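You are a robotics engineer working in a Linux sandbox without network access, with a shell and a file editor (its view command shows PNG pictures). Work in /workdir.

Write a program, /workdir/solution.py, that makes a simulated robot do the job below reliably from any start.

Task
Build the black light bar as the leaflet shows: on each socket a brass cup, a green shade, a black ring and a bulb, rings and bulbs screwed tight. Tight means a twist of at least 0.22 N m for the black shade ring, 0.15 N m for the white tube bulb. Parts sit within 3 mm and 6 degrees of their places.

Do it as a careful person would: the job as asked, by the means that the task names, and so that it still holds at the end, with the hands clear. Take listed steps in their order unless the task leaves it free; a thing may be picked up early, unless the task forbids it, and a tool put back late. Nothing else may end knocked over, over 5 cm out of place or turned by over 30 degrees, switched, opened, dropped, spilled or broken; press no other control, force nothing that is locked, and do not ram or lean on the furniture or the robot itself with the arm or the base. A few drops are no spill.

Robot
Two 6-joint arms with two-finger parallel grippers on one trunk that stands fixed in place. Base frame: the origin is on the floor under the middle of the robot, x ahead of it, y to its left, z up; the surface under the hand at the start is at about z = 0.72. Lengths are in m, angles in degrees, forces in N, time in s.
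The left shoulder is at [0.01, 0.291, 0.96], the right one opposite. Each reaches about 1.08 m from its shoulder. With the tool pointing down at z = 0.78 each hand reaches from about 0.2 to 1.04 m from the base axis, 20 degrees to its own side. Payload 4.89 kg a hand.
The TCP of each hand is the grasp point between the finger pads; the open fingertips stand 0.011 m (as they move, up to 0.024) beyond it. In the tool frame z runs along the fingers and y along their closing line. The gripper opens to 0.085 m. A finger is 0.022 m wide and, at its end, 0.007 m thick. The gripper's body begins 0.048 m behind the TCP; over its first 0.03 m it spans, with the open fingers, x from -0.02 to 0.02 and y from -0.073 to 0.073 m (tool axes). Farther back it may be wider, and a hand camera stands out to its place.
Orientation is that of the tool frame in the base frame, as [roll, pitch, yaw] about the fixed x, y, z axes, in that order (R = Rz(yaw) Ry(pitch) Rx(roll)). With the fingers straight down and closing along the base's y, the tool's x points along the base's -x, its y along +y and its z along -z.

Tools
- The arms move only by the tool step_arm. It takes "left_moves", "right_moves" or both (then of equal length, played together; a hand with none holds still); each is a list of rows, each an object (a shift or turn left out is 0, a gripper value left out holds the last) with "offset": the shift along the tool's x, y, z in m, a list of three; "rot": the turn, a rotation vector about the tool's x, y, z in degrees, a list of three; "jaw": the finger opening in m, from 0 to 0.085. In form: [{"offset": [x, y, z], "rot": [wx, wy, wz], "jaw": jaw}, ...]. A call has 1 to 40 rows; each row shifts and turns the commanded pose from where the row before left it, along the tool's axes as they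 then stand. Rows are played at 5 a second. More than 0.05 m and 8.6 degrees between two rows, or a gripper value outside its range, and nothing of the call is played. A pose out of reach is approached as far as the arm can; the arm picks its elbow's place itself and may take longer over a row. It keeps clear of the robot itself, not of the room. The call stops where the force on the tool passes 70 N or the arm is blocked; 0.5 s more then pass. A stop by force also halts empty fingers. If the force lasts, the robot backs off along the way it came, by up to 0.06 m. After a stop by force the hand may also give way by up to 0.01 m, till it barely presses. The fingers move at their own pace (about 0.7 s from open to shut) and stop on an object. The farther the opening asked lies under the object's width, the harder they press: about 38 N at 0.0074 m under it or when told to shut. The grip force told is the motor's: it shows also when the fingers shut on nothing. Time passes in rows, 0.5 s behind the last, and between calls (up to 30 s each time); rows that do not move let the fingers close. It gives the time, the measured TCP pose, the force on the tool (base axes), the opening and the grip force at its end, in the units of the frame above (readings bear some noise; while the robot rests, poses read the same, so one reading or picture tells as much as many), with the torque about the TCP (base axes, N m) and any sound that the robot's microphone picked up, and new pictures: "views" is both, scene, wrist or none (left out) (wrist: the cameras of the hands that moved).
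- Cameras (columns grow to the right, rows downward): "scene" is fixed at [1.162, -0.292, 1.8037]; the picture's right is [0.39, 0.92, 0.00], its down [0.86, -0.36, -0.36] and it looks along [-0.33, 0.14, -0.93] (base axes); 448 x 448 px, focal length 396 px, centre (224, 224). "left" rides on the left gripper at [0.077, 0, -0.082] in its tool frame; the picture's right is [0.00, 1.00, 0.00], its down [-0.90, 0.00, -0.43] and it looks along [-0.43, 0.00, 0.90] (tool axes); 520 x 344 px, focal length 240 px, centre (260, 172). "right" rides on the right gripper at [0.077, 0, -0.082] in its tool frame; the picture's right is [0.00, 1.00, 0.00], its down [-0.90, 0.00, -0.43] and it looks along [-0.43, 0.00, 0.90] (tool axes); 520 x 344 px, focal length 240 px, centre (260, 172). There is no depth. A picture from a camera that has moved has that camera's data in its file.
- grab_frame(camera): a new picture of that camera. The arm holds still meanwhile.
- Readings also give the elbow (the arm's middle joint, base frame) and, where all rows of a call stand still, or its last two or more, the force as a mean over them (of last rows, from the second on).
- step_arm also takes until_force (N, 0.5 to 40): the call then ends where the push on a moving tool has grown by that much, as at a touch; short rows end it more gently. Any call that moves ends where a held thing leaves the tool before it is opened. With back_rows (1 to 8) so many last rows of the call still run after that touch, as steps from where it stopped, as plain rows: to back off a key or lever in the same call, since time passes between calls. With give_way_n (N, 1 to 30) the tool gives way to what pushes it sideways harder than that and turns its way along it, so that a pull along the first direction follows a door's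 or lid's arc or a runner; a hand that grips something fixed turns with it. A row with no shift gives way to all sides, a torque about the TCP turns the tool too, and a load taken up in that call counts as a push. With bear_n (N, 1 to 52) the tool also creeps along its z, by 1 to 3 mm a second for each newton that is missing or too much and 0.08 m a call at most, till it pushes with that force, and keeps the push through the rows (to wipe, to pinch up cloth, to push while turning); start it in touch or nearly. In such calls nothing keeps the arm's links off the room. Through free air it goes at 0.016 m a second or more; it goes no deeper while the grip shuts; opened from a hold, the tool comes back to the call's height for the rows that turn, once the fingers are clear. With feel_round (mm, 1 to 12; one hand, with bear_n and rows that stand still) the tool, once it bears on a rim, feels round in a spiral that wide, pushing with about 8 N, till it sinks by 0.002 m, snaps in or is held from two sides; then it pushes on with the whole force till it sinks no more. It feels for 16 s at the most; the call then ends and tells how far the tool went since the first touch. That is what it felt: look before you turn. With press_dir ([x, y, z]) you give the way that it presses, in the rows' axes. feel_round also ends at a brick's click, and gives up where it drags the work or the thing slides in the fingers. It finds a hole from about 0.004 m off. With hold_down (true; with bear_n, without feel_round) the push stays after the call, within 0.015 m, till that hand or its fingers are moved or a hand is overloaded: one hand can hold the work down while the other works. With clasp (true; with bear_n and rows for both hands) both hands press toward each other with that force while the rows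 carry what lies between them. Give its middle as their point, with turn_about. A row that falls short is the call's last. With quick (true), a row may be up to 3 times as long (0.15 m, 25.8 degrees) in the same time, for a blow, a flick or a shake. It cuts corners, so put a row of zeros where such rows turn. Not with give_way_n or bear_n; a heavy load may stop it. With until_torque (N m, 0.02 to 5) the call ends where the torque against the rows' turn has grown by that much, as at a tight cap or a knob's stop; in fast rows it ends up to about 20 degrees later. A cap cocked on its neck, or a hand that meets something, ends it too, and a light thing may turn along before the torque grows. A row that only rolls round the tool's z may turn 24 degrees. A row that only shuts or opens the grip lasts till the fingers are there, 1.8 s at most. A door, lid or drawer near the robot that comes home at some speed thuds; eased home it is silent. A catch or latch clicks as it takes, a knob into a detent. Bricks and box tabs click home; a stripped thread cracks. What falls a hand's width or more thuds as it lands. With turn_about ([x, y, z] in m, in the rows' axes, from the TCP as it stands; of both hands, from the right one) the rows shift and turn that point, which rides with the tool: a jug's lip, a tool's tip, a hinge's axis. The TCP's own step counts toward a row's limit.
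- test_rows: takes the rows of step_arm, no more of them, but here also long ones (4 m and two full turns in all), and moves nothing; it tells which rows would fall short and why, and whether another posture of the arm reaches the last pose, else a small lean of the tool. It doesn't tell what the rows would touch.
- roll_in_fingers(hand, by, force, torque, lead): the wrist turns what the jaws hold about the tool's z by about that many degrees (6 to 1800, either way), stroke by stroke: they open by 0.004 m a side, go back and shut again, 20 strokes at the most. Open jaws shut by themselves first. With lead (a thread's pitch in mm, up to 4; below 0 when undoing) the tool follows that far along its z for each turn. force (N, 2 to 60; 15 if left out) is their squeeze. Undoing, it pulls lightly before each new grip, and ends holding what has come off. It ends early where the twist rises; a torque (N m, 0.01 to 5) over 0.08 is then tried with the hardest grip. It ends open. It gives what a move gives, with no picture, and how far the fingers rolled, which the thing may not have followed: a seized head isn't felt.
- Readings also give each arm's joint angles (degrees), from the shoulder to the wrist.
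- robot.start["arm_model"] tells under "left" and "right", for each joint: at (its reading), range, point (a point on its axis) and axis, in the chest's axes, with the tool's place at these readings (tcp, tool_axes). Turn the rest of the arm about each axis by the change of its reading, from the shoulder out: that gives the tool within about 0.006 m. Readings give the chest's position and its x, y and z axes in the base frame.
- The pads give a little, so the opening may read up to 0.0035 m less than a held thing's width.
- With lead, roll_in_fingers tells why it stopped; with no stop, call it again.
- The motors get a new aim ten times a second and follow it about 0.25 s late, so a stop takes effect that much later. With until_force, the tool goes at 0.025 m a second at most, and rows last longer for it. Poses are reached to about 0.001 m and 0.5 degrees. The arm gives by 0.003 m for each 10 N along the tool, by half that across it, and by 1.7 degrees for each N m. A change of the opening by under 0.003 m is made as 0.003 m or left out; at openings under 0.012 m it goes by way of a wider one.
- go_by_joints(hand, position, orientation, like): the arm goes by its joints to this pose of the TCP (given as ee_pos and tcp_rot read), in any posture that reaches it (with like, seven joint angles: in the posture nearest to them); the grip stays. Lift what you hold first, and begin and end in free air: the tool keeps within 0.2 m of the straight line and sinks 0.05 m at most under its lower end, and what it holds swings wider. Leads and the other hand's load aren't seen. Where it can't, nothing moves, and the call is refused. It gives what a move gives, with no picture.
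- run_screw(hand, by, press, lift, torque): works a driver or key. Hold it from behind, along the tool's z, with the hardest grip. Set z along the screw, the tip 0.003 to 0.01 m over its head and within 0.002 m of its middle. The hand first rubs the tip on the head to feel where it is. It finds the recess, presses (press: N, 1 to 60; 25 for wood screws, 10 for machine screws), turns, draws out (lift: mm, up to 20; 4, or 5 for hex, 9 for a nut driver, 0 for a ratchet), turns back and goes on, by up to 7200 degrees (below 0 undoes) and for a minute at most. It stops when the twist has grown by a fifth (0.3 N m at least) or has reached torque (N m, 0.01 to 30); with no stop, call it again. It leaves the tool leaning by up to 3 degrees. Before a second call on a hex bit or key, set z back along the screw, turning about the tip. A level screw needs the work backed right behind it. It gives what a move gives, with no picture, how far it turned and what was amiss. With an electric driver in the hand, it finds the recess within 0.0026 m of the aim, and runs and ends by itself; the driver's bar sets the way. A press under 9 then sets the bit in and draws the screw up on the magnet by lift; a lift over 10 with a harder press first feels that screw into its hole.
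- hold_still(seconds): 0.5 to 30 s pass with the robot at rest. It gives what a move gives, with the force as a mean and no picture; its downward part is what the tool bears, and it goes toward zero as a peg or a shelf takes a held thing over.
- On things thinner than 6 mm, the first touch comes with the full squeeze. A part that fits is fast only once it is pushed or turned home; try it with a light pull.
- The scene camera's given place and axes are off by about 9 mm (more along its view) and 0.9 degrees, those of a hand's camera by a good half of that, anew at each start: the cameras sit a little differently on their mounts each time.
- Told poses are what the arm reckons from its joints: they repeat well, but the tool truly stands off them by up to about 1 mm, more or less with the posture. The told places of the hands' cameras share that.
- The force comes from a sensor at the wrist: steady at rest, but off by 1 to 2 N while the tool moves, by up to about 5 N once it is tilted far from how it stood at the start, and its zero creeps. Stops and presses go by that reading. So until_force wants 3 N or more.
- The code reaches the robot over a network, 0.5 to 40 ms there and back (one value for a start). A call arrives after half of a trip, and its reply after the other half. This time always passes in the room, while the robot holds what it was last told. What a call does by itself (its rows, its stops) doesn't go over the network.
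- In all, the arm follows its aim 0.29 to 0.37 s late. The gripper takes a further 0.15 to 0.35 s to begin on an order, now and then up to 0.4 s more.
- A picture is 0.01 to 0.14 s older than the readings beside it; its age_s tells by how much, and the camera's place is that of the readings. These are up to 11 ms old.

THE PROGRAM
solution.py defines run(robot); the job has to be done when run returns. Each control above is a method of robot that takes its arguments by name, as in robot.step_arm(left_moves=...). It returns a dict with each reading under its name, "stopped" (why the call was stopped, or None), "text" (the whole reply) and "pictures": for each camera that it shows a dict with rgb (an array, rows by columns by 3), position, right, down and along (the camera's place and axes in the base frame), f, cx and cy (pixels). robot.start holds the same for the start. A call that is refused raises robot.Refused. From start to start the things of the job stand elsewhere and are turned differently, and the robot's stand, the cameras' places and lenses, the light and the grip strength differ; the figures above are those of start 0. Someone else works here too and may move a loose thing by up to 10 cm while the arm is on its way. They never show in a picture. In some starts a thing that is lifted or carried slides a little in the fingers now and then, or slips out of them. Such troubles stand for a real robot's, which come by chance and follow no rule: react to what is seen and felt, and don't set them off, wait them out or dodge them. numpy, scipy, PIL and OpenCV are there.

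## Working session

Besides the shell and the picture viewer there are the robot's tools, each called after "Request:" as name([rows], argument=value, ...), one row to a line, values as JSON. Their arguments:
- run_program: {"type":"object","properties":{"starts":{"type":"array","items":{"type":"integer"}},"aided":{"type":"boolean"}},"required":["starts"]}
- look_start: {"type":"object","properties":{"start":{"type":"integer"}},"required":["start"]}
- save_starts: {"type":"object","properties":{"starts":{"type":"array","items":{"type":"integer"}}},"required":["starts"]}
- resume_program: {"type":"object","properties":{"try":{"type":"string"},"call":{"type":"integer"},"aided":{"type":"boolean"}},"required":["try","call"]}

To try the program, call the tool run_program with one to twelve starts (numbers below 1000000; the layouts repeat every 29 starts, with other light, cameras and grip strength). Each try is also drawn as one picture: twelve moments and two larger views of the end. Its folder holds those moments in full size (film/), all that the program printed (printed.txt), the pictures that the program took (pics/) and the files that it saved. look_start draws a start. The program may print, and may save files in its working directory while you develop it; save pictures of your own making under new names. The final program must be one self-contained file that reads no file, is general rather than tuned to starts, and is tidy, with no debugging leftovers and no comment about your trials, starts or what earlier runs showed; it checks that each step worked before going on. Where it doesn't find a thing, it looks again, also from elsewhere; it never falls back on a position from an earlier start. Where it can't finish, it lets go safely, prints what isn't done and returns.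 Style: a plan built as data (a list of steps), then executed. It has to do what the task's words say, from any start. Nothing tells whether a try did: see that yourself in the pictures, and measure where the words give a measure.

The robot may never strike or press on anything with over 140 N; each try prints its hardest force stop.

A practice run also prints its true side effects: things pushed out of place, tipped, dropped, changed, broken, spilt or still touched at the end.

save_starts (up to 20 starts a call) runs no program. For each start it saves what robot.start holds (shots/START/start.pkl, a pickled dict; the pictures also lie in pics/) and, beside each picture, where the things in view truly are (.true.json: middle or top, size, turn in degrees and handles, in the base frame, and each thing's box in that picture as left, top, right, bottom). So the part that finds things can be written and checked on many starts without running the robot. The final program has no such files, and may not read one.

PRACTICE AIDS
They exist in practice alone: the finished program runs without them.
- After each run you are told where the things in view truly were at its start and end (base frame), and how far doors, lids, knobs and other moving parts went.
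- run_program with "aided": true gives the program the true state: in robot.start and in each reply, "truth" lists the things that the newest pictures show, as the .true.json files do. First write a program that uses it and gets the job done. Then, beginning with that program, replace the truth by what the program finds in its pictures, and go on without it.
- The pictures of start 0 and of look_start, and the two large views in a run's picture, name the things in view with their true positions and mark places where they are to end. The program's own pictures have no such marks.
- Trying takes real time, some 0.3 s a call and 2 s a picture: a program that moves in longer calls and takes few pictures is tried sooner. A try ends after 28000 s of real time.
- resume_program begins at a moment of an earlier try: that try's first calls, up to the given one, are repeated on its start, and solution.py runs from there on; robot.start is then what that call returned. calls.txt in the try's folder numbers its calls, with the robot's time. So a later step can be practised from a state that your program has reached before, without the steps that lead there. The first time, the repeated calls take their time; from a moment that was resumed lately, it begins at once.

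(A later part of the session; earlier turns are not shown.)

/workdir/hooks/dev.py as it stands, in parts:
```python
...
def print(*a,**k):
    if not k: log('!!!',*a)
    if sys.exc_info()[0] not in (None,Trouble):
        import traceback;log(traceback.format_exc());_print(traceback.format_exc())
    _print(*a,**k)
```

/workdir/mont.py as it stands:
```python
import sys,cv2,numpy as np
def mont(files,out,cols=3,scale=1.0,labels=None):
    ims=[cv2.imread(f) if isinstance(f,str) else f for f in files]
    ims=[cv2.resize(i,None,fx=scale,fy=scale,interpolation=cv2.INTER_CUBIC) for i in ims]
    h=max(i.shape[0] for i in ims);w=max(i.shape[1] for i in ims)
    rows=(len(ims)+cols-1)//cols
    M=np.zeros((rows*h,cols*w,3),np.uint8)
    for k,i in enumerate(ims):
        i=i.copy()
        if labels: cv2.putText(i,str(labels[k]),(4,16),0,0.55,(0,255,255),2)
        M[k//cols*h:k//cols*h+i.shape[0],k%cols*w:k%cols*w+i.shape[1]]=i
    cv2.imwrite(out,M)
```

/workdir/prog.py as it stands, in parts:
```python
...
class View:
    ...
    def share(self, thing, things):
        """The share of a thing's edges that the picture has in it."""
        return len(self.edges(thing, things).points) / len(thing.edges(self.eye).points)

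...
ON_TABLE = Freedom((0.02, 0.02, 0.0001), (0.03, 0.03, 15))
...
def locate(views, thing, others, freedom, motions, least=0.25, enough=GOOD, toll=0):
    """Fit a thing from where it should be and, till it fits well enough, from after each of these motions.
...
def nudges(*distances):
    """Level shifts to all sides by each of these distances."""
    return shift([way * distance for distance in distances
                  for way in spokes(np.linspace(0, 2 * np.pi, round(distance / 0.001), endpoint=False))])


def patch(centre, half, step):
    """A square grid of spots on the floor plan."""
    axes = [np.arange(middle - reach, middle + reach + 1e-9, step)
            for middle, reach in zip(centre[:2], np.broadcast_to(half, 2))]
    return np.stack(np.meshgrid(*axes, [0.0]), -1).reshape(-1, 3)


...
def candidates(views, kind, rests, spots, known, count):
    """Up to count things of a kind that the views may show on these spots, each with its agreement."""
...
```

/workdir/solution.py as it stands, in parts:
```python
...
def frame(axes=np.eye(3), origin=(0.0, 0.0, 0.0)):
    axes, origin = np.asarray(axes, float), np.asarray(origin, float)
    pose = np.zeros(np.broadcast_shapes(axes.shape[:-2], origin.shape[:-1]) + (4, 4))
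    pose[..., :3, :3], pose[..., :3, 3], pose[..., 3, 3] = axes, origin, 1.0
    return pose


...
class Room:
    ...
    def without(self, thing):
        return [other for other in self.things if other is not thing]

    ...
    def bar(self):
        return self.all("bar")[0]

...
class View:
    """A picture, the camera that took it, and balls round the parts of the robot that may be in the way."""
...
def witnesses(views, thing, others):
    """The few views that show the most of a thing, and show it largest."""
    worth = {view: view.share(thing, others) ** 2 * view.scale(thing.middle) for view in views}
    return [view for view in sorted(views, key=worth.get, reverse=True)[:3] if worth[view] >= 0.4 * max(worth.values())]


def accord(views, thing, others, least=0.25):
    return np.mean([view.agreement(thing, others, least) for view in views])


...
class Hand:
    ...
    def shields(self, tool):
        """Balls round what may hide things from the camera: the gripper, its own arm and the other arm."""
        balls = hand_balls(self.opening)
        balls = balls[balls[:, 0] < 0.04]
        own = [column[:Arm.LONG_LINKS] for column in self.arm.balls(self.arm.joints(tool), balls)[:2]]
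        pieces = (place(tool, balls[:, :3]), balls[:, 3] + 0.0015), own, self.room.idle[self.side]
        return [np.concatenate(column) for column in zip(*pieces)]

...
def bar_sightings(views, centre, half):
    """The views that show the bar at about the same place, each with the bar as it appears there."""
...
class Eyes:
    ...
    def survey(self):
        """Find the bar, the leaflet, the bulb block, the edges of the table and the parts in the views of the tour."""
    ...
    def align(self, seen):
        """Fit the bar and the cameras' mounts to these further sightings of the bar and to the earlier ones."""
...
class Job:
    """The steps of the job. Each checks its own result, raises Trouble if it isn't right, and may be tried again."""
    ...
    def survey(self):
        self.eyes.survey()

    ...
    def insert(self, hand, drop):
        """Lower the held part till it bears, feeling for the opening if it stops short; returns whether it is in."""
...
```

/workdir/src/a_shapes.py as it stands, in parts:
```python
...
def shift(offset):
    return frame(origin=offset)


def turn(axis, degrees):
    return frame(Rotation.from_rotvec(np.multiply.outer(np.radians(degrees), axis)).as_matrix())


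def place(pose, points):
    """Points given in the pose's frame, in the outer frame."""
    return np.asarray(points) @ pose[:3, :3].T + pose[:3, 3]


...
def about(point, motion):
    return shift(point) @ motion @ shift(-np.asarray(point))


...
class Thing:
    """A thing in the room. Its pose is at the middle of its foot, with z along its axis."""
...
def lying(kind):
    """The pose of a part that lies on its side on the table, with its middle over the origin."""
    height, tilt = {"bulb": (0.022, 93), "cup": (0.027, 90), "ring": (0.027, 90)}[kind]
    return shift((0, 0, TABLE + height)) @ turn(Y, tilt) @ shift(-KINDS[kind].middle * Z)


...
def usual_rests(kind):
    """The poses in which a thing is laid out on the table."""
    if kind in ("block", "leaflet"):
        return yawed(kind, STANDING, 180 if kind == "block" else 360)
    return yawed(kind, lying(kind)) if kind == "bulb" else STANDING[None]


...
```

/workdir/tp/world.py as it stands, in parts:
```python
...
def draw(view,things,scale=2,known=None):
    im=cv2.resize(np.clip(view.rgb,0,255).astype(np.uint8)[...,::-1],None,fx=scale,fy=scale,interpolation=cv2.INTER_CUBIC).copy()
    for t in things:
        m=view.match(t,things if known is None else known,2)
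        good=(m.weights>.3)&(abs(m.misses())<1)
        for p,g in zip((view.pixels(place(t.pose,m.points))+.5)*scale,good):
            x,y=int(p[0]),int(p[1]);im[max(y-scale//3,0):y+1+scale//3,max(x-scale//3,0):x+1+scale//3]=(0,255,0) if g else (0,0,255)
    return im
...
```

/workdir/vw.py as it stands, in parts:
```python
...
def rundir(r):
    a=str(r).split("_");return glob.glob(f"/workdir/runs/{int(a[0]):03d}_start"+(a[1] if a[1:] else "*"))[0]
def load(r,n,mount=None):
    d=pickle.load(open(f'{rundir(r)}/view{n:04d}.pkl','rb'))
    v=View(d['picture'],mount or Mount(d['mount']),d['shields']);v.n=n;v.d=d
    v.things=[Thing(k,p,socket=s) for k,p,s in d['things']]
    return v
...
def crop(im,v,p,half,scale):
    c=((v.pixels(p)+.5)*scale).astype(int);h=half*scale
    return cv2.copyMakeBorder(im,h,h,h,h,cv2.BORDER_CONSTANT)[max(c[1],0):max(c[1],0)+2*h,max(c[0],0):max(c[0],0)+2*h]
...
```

```bash
cd /workdir; cat world.py | head -60; grep -n "hold bulb 0.30" -B8 -A25 runs/04[2345]_*/log.txt | cut -c1-260
```

```text
# offline helpers: rooms from the truth
import pickle,numpy as np
from prog import *
from tab import truth
np.set_printoptions(precision=4,suppress=True,linewidth=200)
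NAMES={'brass socket cup':'cup','green enamel shade':'shade','black shade ring':'ring','white tube bulb':'bulb','bulb block':'block','leaflet':'leaflet'}
FLIP=(6,11,12,19,27)
def true_thing(t,flip=False):
    k=NAMES.get(t['name']);c=np.array(t['centre'],float)
    if k is None: return None
    if k=='bulb' and t['tilt']>45:
        return Thing(k,shift((c[0],c[1],0))@turn(Z,t['yaw']-90)@lying(k))
    if k=='block': return Thing(k,shift((c[0],c[1],TABLE))@turn(Z,t['yaw']+90))
    if k=='leaflet': return Thing(k,shift((c[0],c[1],TABLE))@turn(Z,t['yaw']))
    return Thing(k,shift(c-KINDS[k].middle*Z))
def true_room(i):
    d=pickle.load(open(f'/workdir/shots/{i}/start.pkl','rb'))
    arms=[Arm(s,np.array(d['arm_model'][s]['point'][0] if isinstance(d['arm_model'][s],dict) and 'point' in d['arm_model'][s] else d['arm_model'][s]['joints'][0]['point'])+d['chest position']) for s in ('left','right')]
    room=Room(arms);T=truth(i)
    room.things=[x for x in (true_thing(t) for t in T) if x]
    return room,T,d
if __name__=='__main__':
    d=pickle.load(open('shots/0/start.pkl','rb'));print(d.keys());print(d['arm_model']['left'])
    for i in range(29):
        T=truth(i);print(i,[(t['name'],t['centre'],t['yaw']) for t in T if t['name'] not in NAMES or t['name'] in('bulb block','leaflet')],len([t for t in T if NAMES.get(t['name']) in PARTS]))
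BAR={}
def true_bar(i,T):
    for t in T:
        if t['name']=='black light bar': return np.array(t['centre'][:2]),t['yaw']
    b=[t for t in T if t['name']=='bulb block'][0]['centre']
    return np.array({1:(.85,-.21),17:(.85,-.11),23:(.8,-.11)}.get(i,(b[0]+.07,b[1]-.3))),90
def full_room(i):
    d=pickle.load(open(f'/workdir/shots/{i}/start.pkl','rb'))
    arms=[Arm(s,np.array(d['arm_model'][s]['point'][0])+d['chest position']) for s in ('left','right')]
    room=Room(arms);T=truth(i)
    room.things=[x for x in (true_thing(t) for t in T) if x]
    c,yaw=true_bar(i,T)
    bar=Thing('bar',shift((*c,TABLE))@turn(Z,yaw));room.things.append(bar)
    room.bounds=[Box((.5,2,2),bar.pose@shift((-.53-.5,0,0))),Box((.5,2,.1),bar.pose@shift((.55+.5,0,0))),Box((.5,2,.3),bar.pose@shift((.74+.5,0,0)))]
    g=np.stack(np.meshgrid(np.arange(-.43,.48,.02),np.arange(-.12,.46,.02),[0]),-1).reshape(-1,3)
    room.spots=place(bar.pose,g)*(1,1,0);room.doubt=0.0
    return room
def why(room,arm,tool,hand,without=()):
    q=arm.joints(tool)
    if not arm.in_range(q): return f'range {np.round(q)}'
    c,r,own=arm.balls(q,hand);res=[(own,'own',-1),]
    def add(d,name): k=int(np.argmin(d));res.append((d[k],name,k-21))
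    add(c[:,2]-TABLE-r,'table')
    for n,b in enumerate(room.bounds): add(b.distance(c)-r,f'bound{n}')
    for t in room.things:
        if t not in without: add(t.distance(c)-r,t.kind)
    res.sort(key=lambda x:x[0])
    return f'{np.round(q)} '+' '.join(f'{n}:{k}:{d*1000:.1f}' for d,n,k in res[:3])
def draw(view,things,scale=2,known=None):
    im=cv2.resize(np.clip(view.rgb,0,255).astype(np.uint8)[...,::-1],None,fx=scale,fy=scale,interpolation=cv2.INTER_CUBIC).copy()
    for t in things:
        m=view.match(t,things if known is None else known,2)
        good=(m.weights>.3)&(abs(m.misses())<1)
        for p,g in zip((view.pixels(place(t.pose,m.points))+.5)*scale,good):
            x,y=int(p[0]),int(p[1]);im[max(y-scale//3,0):y+1+scale//3,max(x-scale//3,0):x+1+scale//3]=(0,255,0) if g else (0,0,255)
runs/044_start1029/log.txt-121-[244 967s/917]     roll_in_fingers {'hand': 'left', 'by': 1188.0000000000005, 'force': 18, 'torque': 0.42, 'lead': 3.0}  [0.7994, 0.0395, 0.8057] [179.6, 0.3, 11.7] F [0.4, -0.3, 0.4] jaw 0.0683 {'fingers rolled': 990.0, 'strokes
runs/044_start1029/log.txt-122-[245 992s/939]     roll_in_fingers {'hand': 'left', 'by': 300, 'force': 18, 'torque': 0.42, 'lead': 3.0} the twist at the wrist rose to the torque asked for [0.8003, 0.0391, 0.8058] [-179.5, 0.3, 140.2] F [0.4, 0.5, 0.6] jaw 0.06
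runs/044_start1029/log.txt-123-[246 1005s/950]     roll_in_fingers {'hand': 'left', 'by': 300, 'force': 18, 'torque': 0.42, 'lead': 3.0} the twist at the wrist rose to the torque asked for [0.8002, 0.039, 0.8061] [-179.7, 0.3, 138.6] F [-0.1, 0.1, 0.5] jaw 0.0
runs/044_start1029/log.txt-124-[247 1008s/952]     TIGHT ring 0 1096.0
runs/044_start1029/log.txt-125-[247 1008s/952] put on the first bulb
runs/044_start1029/log.txt-126-[247 1008s/953]   move bulb [0.5526 0.2532 0.742 ] left cost 0.3 pitch 29 open 0.060 socket 2
runs/044_start1029/log.txt-127-[251 1017s/957]     refit 1 bulb True 0.72 [0.5531 0.2531 0.742 ] -
runs/044_start1029/log.txt-128-[254 1025s/961]     grip 0.0445
runs/044_start1029/log.txt:129:[259 1044s/974]     hold bulb 0.30 slide [0. 0. 0.] 0.0deg err -
runs/044_start1029/log.txt-130-[259 1044s/974]     bar 1.00 [ 0.798  -0.1095  0.7568] -90.26
runs/044_start1029/log.txt-131-[262 1050s/978]     step_arm {'until_force': 6} stopped in row 8 (left hand): TOUCH [0.7902, -0.2544, 0.8564] [-179.9, 64.5, 144.2] F [5.6, -0.1, -1.8] jaw 0.0445 {}
runs/044_start1029/log.txt-132-[262 1050s/978]     insert True [ 1.3287 -1.1455  1.5452] [ 5.6 -0.1 -1.8]
runs/044_start1029/log.txt-133-[265 1055s/982]     seating bulb 2 0.83 0.0726 -
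runs/044_start1029/log.txt-134-[268 1067s/988]     seating bulb 2 0.72 0.0718 -
runs/044_start1029/log.txt-135-[268 1067s/988]   move bulb [ 0.7986 -0.2604  0.8432] right cost 0.0 pitch 37 open 0.060 socket 0
runs/044_start1029/log.txt-136-[276 1093s/1000]     grip 0.0439
runs/044_start1029/log.txt-137-[277 1094s/1001]     step_arm {'until_force': 6} stopped in row 3 (right hand): TOUCH [0.7923, -0.2623, 0.8722] [177.1, 36.5, -176.0] F [0.1, 0.5, 0.1] jaw 0.0439 {}
runs/044_start1029/log.txt-138-[277 1094s/1001]     draw_off False
runs/044_start1029/log.txt-139-[280 1100s/1004]     seating bulb 2 0.81 0.0628 -
runs/044_start1029/log.txt-140-[280 1100s/1004] !!! Trouble with 'put on the first bulb': the bulb holds fast on its socket.
runs/044_start1029/log.txt-141-[302 1156s/1031]     bar 0.75 [ 0.7985 -0.1105  0.7568] -90.29
runs/044_start1029/log.txt-142-[302 1156s/1033]    stock bar(0.799,-0.111)0.75 leaflet(0.436,-0.092)0.84 block(0.730,0.190)0.92 bulb(0.892,0.191)0.79 bulb(0.706,0.331)0.77
runs/044_start1029/log.txt-143-[302 1156s/1033]    table [-0.5   0.18] [-0.8   0.48] [(0.9, 0.1), (1.07, 0.3), (-1.13, 2.0)] phantoms []
runs/044_start1029/log.txt-144-[302 1156s/1033] screw the first bulb tight
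runs/044_start1029/log.txt-145-[307 1248s/1103]     roll_in_fingers {'hand': 'right', 'by': 1100.0000000000002, 'force': 18, 'torque': 0.32, 'lead': 3.6} the twist at the wrist rose to the torque asked for [0.7983, -0.2604, 0.8479] [179.8, 0.2, 106.0] F [0.7, 
runs/044_start1029/log.txt-146-[308 1261s/1114]     roll_in_fingers {'hand': 'right', 'by': 300, 'force': 18, 'torque': 0.32, 'lead': 3.6} the twist at the wrist rose to the torque asked for [0.7984, -0.2605, 0.8482] [180.0, 0.2, 102.4] F [0.4, 0.5, 0.1] jaw 0
runs/044_start1029/log.txt-147-[309 1264s/1115]     TIGHT bulb 2 1054.0
runs/044_start1029/log.txt-148-[309 1264s/1115] put on the second bulb
runs/044_start1029/log.txt-149-[309 1264s/1115]   move bulb [0.7059 0.3306 0.7421] left cost 0.4 pitch 43 open 0.060 socket 0
runs/044_start1029/log.txt-150-[313 1278s/1120]     refit 1 bulb True 0.82 [0.7063 0.3303 0.7421] -
runs/044_start1029/log.txt-151-[316 1286s/1124]     grip 0.0445
runs/044_start1029/log.txt-152-[320 1300s/1136]     hold bulb 0.78 slide [ 0.4948 -0.3677  1.9665] 0.9deg err -
runs/044_start1029/log.txt-153-[320 1300s/1136]     bar 0.81 [ 0.7987 -0.1107  0.7567] -90.15
runs/044_start1029/log.txt-154-[323 1306s/1140]     step_arm {'until_force': 6} stopped in row 8 (left hand): TOUCH [0.7912, 0.0422, 0.8592] [-179.8, 49.5, 162.4] F [2.0, 1.9, 0.2] jaw 0.0439 {}
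```

```bash
cd /workdir; mkdir -p x; cat > x/off.py <<'EOF'
# offline views from a run's pics (final file has no pickles)
import sys,json,glob;sys.path.insert(0,'/workdir')
from vw import *
_d=pickle.load(open('/workdir/shots/0/start.pkl','rb'))
class FakeRobot:
    start=_d
    class Refused(Exception): pass
CAM=None
def camframe():
    p=_d['pictures']['left'];told=frame(np.stack([p[n] for n in('right','down','along')],1),p['position'])
    tool=frame(Rotation.from_euler('xyz',_d['left_tcp_rot'],degrees=True).as_matrix(),_d['left_ee_pos'])
    return np.linalg.inv(tool)@told
def offview(job,run,name,jaw=0.085):
    f=f'{rundir(run)}/pics/{name}';p=json.load(open(f+'.json'));p['rgb']=cv2.imread(f+'.png')[...,::-1]
    h=job.hands[0 if 'left' in name else 1];job.rig.readings[h.side+'_opening']=jaw
    told=frame(np.stack([p[n] for n in('right','down','along')],1),p['position'])
    u,_,vt=np.linalg.svd(told[:3,:3]);told[:3,:3]=u@vt
    tool=told@np.linalg.inv(camframe())
    v=View(p,h.mount,h.shields(tool));v.d={'picture':p};v.tool=tool;v.name=name
    return v
def names(run): return sorted(f.split('/')[-1][:-4] for f in glob.glob(f'{rundir(run)}/pics/*.png') if not f.split('/')[-1].startswith('000'))
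def surveyed(run):
    job=Job(FakeRobot());N=names(run);e=job.eyes
    e.views=[offview(job,run,n) for n in N[:8]];e.survey()
    seen=[]
    for side in('left','right'):
        ns=[n for n in N[8:22] if side in n][:6]
        seen+=bar_sightings([offview(job,run,n) for n in ns],job.room.bar.middle,0.23)
    e.align(seen);job.room.doubt=0
    return job
if __name__=='__main__':
    job=surveyed('49_1066');e=job.eyes
    for t in job.room.things:
        print(t.kind,t.middle,t.axis,accord(witnesses(e.views,t,job.room.without(t)),t,job.room.without(t)))
    pickle.dump(([h.mount.pose for h in job.hands],[(t.kind,t.pose) for t in job.room.things]),open('x/s1066.pkl','wb'))
EOF
OMP_NUM_THREADS=1 python3 build.py >/dev/null 2>&1; cp final_v7.py solution.py; OMP_NUM_THREADS=1 python3 x/off.py; cat build.py
```

```text
bar [ 0.8998 -0.2107  0.7569] [0.0005 0.0003 1.    ] 0.8259180318919076
leaflet [ 0.522  -0.2167  0.853 ] [-0.0006 -0.      1.    ] 0.7667725708921779
block [0.8295 0.0887 0.732 ] [ 0. -0.  1.] 0.7385937868797142
shade [ 0.7071 -0.2039  0.742 ] [-0. -0.  1.] 0.7975718202912141
shade [ 0.7071 -0.025   0.742 ] [-0. -0.  1.] 0.7100582541790276
shade [ 0.7449 -0.3647  0.742 ] [-0.  0.  1.] 0.7063390362788639
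bulb [0.6858 0.1878 0.742 ] [-0.9506  0.3059 -0.0523] 0.7659672967716072
bulb [ 0.9993 -0.1988  0.742 ] [ 0.56   -0.8268 -0.0523] 0.7618269466862443
bulb [0.8772 0.2171 0.742 ] [ 0.8073  0.5879 -0.0523] 0.7185223187984052
cup [ 1.0075 -0.3886  0.733 ] [-0.  0.  1.] 0.7990029901993584
cup [ 0.9802 -0.4956  0.733 ] [-0. -0.  1.] 0.7683265501590326
cup [ 0.6329 -0.4974  0.733 ] [-0. -0.  1.] 0.7347097301611507
ring [ 0.7505 -0.5375  0.728 ] [0. 0. 1.] 0.833034290899351
ring [ 0.8638 -0.4866  0.728 ] [0. 0. 1.] 0.8355234253766598
ring [ 1.005  -0.6571  0.728 ] [0. 0. 1.] 0.6918031023577257
import glob,sys
src=''.join(open(f).read() for f in sorted(glob.glob('/workdir/src/*.py')))
open('/workdir/prog.py','w').write(src)
if len(sys.argv)>1:
    open('/workdir/solution.py','w').write(src+''.join('\n\n'+open(f).read() for f in sys.argv[1:] if f!='final'))
```

```bash
cd /workdir; cat > x/f1.py <<'EOF'
from off import *
job=Job(FakeRobot());m,T=pickle.load(open('x/s1066.pkl','rb'))
for h,p in zip(job.hands,m): h.mount.pose=p
things=[Thing(k,p) for k,p in T]
ims=[]
for n in ['165_left','167_left','169_left','171_left','175_right','326_left']:
    v=offview(job,'49_1066',n,.06);print(n,v.eye)
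    b=min([t for t in things if t.kind=='bulb'],key=lambda t:np.linalg.norm(t.middle-(.686,.188,.742)))
    others=[t for t in things if t.kind in('leaflet','block','bar')]
    out=[]
    for pose in [b.pose]+[about(place(b.pose,h*Z)*(1,1,0),turn(Z,180))@b.pose for h in(.0515,.066)]:
        g=Thing('bulb',pose);a,p=locate([v],g,others,ON_TABLE,nudges(.006,.012),enough=1);out.append(Thing('bulb',p));print('  ',round(a,2),out[-1].middle,out[-1].axis)
    ims.append(draw(v,out[:1],1))
mont(ims,'v/a.png',3)
EOF
OMP_NUM_THREADS=1 PYTHONPATH=x python3 x/f1.py
```

```text
Traceback (most recent call last):
  File "/workdir/x/f1.py", line 1, in <module>
    from off import *
  File "/workdir/x/off.py", line 3, in <module>
    from vw import *
  File "/workdir/vw.py", line 3, in <module>
    from world import *
  File "/workdir/world.py", line 3, in <module>
    from prog import *
  File "/workdir/prog.py", line 14, in <module>
    import cv2
ModuleNotFoundError: No module named 'cv2'
```

View /workdir/v/a.png

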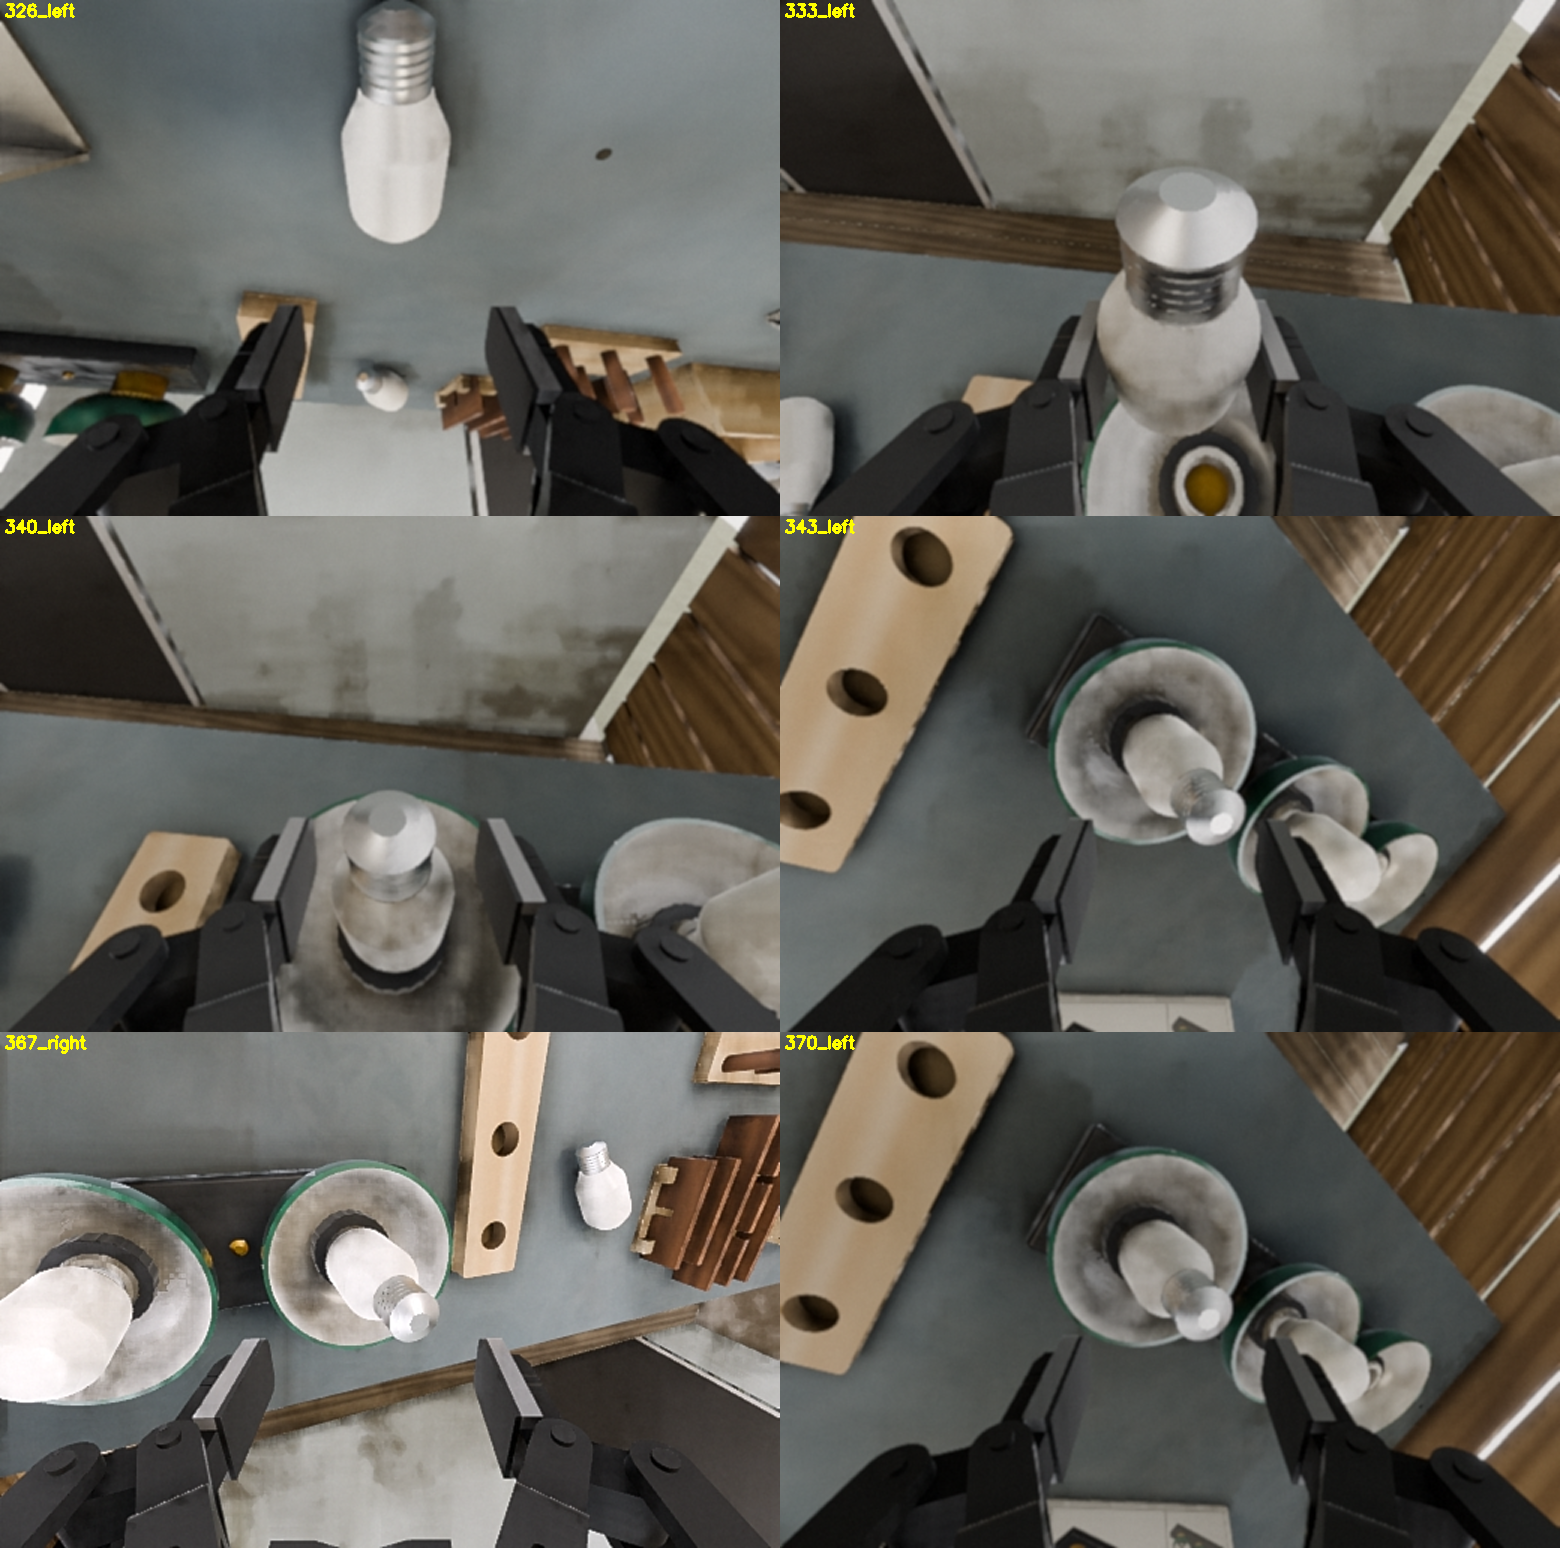

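```bash
cd /workdir; OMP_NUM_THREADS=1 python3 x/f1.py
```

```text
165_left [0.3674 0.3491 1.3483]
   0.88 [0.6858 0.1886 0.742 ] [-0.9522  0.301  -0.0523]
   0.57 [0.6635 0.1955 0.742 ] [ 0.9488 -0.3115 -0.0523]
   0.57 [0.6635 0.1953 0.742 ] [ 0.9501 -0.3075 -0.0523]
167_left [0.5321 0.3715 1.3768]
   0.78 [0.6865 0.1883 0.742 ] [-0.9644  0.2591 -0.0523]
   0.52 [0.6657 0.1939 0.742 ] [ 0.9486 -0.3122 -0.0523]
   0.52 [0.6656 0.1941 0.742 ] [ 0.9469 -0.3173 -0.0523]
169_left [0.6125 0.4203 1.2785]
   0.52 [0.6864 0.1874 0.742 ] [-0.9572  0.2846 -0.0523]
   0.51 [0.6862 0.1882 0.742 ] [ 0.9721 -0.2285 -0.0523]
   0.17 [0.6587 0.1969 0.742 ] [ 0.8707 -0.4891 -0.0523]
171_left [0.5568 0.1274 1.3487]
   0.72 [0.6847 0.189  0.742 ] [-0.9622  0.2674 -0.0523]
   0.68 [0.6652 0.195  0.742 ] [ 0.9465 -0.3185 -0.0523]
   0.69 [0.6646 0.1952 0.742 ] [ 0.9472 -0.3164 -0.0523]
175_right [ 0.3654 -0.35    1.3558]
   0.82 [0.6864 0.1871 0.742 ] [-0.9257  0.3747 -0.0523]
   0.62 [0.6644 0.1951 0.742 ] [ 0.9616 -0.2693 -0.0523]
   0.62 [0.6644 0.1951 0.742 ] [ 0.9618 -0.2685 -0.0523]
326_left [0.4238 0.1159 0.8684]
   0.11 [0.6915 0.1792 0.742 ] [-0.9426  0.3299 -0.0523]
   0.11 [0.684  0.1704 0.742 ] [ 0.9464 -0.3186 -0.0523]
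   0.04 [0.686  0.2039 0.742 ] [ 0.9748 -0.2168 -0.0523]
```

```bash
cd /workdir; cat > x/f2.py <<'EOF'
from off import *
job=Job(FakeRobot());m,T=pickle.load(open('x/s1066.pkl','rb'))
for h,p in zip(job.hands,m): h.mount.pose=p
ims=[];N=['186_right','221_right','278_right','284_right','297_right','304_right','311_right','326_left','333_left']
for n in N:
    v=offview(job,'49_1066',n,.06);print(n,v.eye,v.tool[:3,3],v.tool[:3,2])
    ims.append(raw(v))
v=offview(job,'49_1066','326_left',.06)
for a,t in candidates([v],'bulb',usual_rests('bulb'),patch(v.eye,.2,.007),[],3): print(a,t.middle,t.axis)
mont(ims,'v/a.png',3,labels=N)
EOF
OMP_NUM_THREADS=1 python3 x/f2.py
```

```text
186_right [ 0.6359 -0.2641  0.9422] [ 0.7116 -0.2635  0.8563] [-0.0056  0.0018 -1.    ]
221_right [ 0.6836 -0.505   0.9138] [ 0.7528 -0.5377  0.8286] [ 0.003  -0.0037 -1.    ]
278_right [ 0.8062 -0.0822  0.8938] [ 0.9176 -0.0627  0.8753] [ 0.6167  0.1303 -0.7763]
284_right [ 0.7789 -0.0815  0.8552] [ 0.8905 -0.0629  0.8375] [ 0.6224  0.1285 -0.7721]
297_right [0.5651 0.2325 0.8748] [0.6662 0.1945 0.8366] [ 0.4584 -0.1531 -0.8755]
304_right [ 0.8484 -0.2212  1.0589] [ 0.8904 -0.2352  0.9533] [ 0.8218 -0.3686 -0.4344]
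311_right [ 0.8494 -0.1916  0.9896] [ 0.8913 -0.2071  0.8842] [ 0.8213 -0.3752 -0.4297]
326_left [0.4238 0.1159 0.8684] [0.5226 0.1428 0.8363] [ 0.4712  0.1118 -0.8749]
333_left [ 0.8719 -0.0413  1.0199] [ 0.9092 -0.0403  0.9193] [ 0.8925  0.0991 -0.4402]
0.5507856246650223 [0.5454 0.1478 0.742 ] [-0.9682 -0.2445 -0.0523]
0.1517609840442406 [0.6153 0.3157 0.742 ] [-0.3727  0.9265 -0.0523]
```

View /workdir/v/a.png

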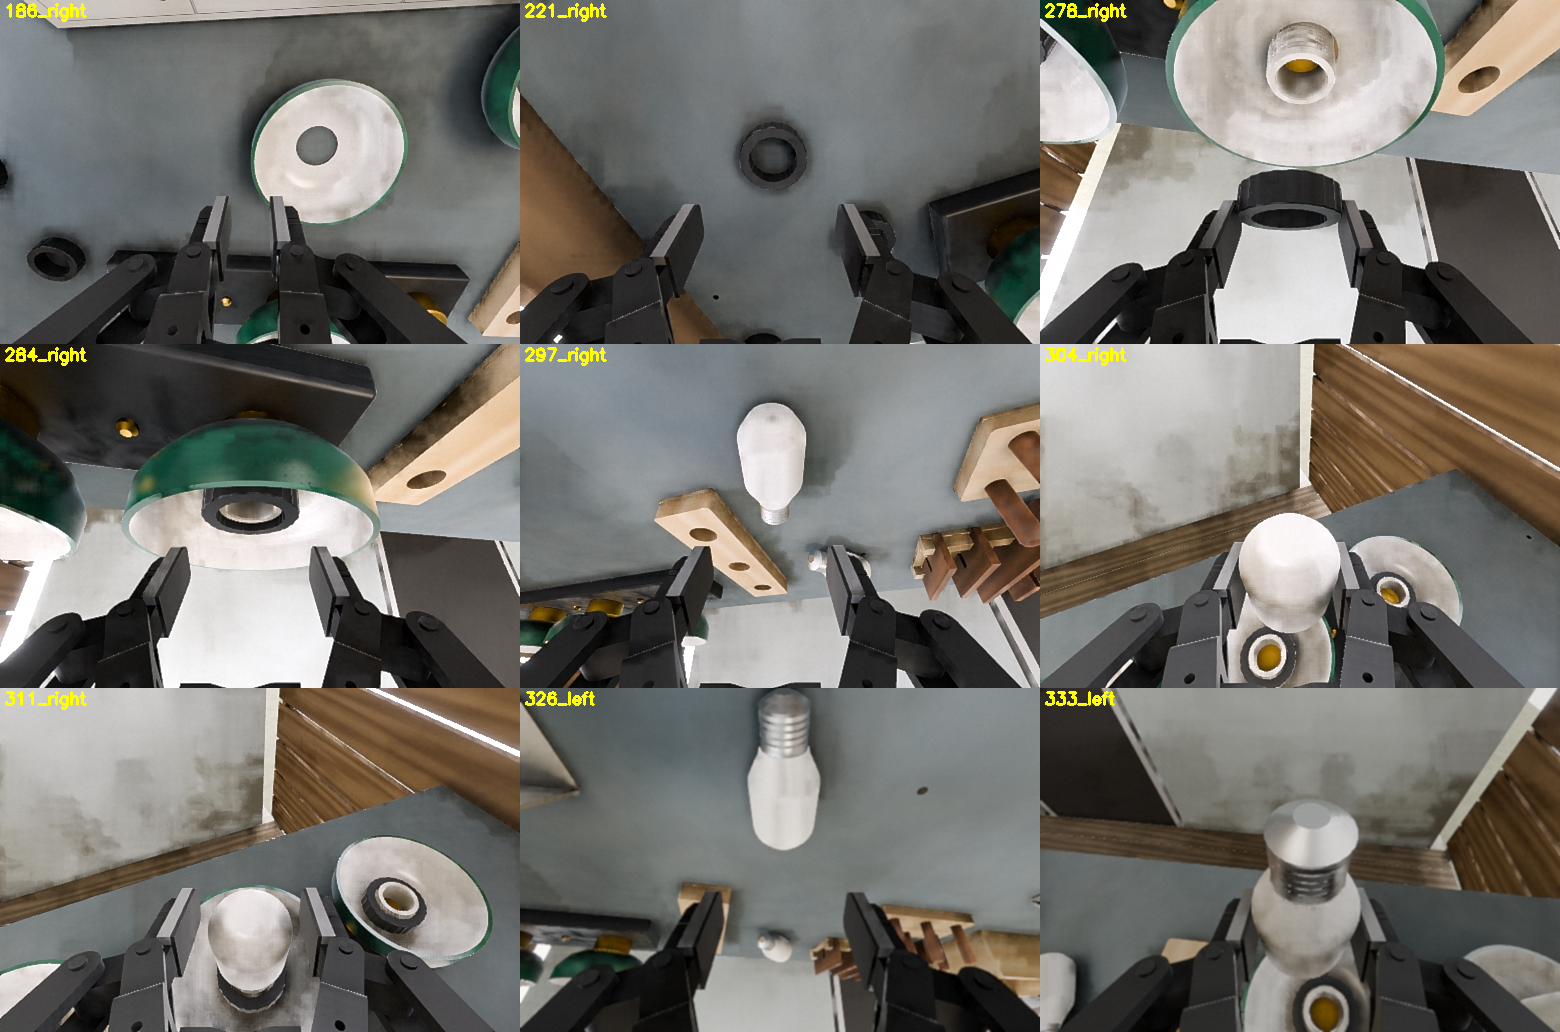

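```bash
cd /workdir; cat > x/f1.py <<'EOF'
from off import *
job=Job(FakeRobot());m,T=pickle.load(open('x/s1066.pkl','rb'))
for h,p in zip(job.hands,m): h.mount.pose=p
things=[Thing(k,p) for k,p in T]
ims=[]
b=Thing('bulb',shift((.5454,.1478,0))@turn(Z,194)@lying('bulb'))
for n in ['127_right','142_right','165_left','167_left','169_left','171_left','175_right','177_right','179_right','181_right','326_left']:
    v=offview(job,'49_1066',n,.06);print(n,v.eye)
    others=[t for t in things if t.kind in('leaflet','block','bar')]
    out=[]
    for pose in [b.pose]+[about(place(b.pose,h*Z)*(1,1,0),turn(Z,180))@b.pose for h in(.0515,.066)]:
        g=Thing('bulb',pose);a,p=locate([v],g,others,ON_TABLE,nudges(.006,.012),enough=1);out.append(Thing('bulb',p));print('  ',round(a,2),out[-1].middle,out[-1].axis,round(v.share(out[-1],others),2))
    if n[:3] in('127','142'): ims.append(raw(v));continue
    ims.append(crop(draw(v,out[2:],3),v,b.middle,55,3))
mont(ims,'v/a.png',4)
EOF
OMP_NUM_THREADS=1 python3 x/f1.py
```

```text
127_right [ 0.9867 -0.2973  0.9218]
   0.0 [0.5454 0.1478 0.742 ] [-0.969  -0.2416 -0.0523] 0.0
   0.0 [0.5454 0.1478 0.742 ] [ 0.969   0.2416 -0.0523] 0.0
   0.0 [0.5173 0.1408 0.742 ] [ 0.969   0.2416 -0.0523] 0.0
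142_right [ 0.6616 -0.4039  0.9457]
   0.0 [0.5454 0.1478 0.742 ] [-0.969  -0.2416 -0.0523] 0.0
   0.0 [0.5454 0.1478 0.742 ] [ 0.969   0.2416 -0.0523] 0.0
   0.0 [0.5173 0.1408 0.742 ] [ 0.969   0.2416 -0.0523] 0.0
165_left [0.3674 0.3491 1.3483]
   0.53 [0.5418 0.148  0.742 ] [-0.9691 -0.2412 -0.0523] 1.0
   0.33 [0.5284 0.145  0.742 ] [ 0.9795  0.1945 -0.0523] 1.0
   0.68 [0.52   0.1437 0.742 ] [ 0.984   0.1704 -0.0523] 1.0
167_left [0.5321 0.3715 1.3768]
   0.57 [0.5414 0.147  0.742 ] [-0.9661 -0.2527 -0.0523] 0.98
   0.36 [0.5404 0.1468 0.742 ] [ 0.9643  0.2595 -0.0523] 1.0
   0.81 [0.5196 0.1422 0.742 ] [ 0.9791  0.1965 -0.0523] 1.0
169_left [0.6125 0.4203 1.2785]
   0.5 [0.5423 0.1475 0.742 ] [-0.9721 -0.2288 -0.0523] 1.0
   0.3 [0.5299 0.1454 0.742 ] [ 0.9838  0.1717 -0.0523] 1.0
   0.76 [0.5201 0.1426 0.742 ] [ 0.9802  0.1909 -0.0523] 1.0
171_left [0.5568 0.1274 1.3487]
   0.0 [0.5454 0.1478 0.742 ] [-0.969  -0.2416 -0.0523] 0.0
   0.0 [0.5454 0.1478 0.742 ] [ 0.969   0.2416 -0.0523] 0.0
   0.0 [0.5173 0.1408 0.742 ] [ 0.969   0.2416 -0.0523] 0.0
175_right [ 0.3654 -0.35    1.3558]
   0.52 [0.5474 0.1499 0.742 ] [-0.9648 -0.2578 -0.0523] 0.88
   0.75 [0.5209 0.1429 0.742 ] [ 0.9631  0.2642 -0.0523] 0.86
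   0.75 [0.5209 0.1429 0.742 ] [ 0.9627  0.2656 -0.0523] 0.86
177_right [ 0.5297 -0.3726  1.3857]
   0.25 [0.5715 0.1485 0.742 ] [-0.9772 -0.2056 -0.0523] 1.0
   0.21 [0.5713 0.1475 0.742 ] [ 0.9662  0.2526 -0.0523] 1.0
   0.38 [0.5119 0.1204 0.742 ] [ 0.9285  0.3675 -0.0523] 0.55
179_right [ 0.6123 -0.4193  1.2867]
   0.47 [0.5455 0.1481 0.742 ] [-0.9693 -0.2404 -0.0523] 0.91
   0.94 [0.5207 0.1406 0.742 ] [ 0.9409  0.3346 -0.0523] 0.68
   0.94 [0.5207 0.1406 0.742 ] [ 0.9406  0.3356 -0.0523] 0.68
181_right [ 0.5539 -0.1246  1.3553]
   0.0 [0.5454 0.1478 0.742 ] [-0.969  -0.2416 -0.0523] 0.0
   0.0 [0.5454 0.1478 0.742 ] [ 0.969   0.2416 -0.0523] 0.0
   0.0 [0.5173 0.1408 0.742 ] [ 0.969   0.2416 -0.0523] 0.0
326_left [0.4238 0.1159 0.8684]
   0.55 [0.5453 0.1478 0.742 ] [-0.9685 -0.2434 -0.0523] 0.99
   0.35 [0.5345 0.145  0.742 ] [ 0.9672  0.2485 -0.0523] 1.0
   0.78 [0.5204 0.1414 0.742 ] [ 0.9673  0.2481 -0.0523] 1.0
```

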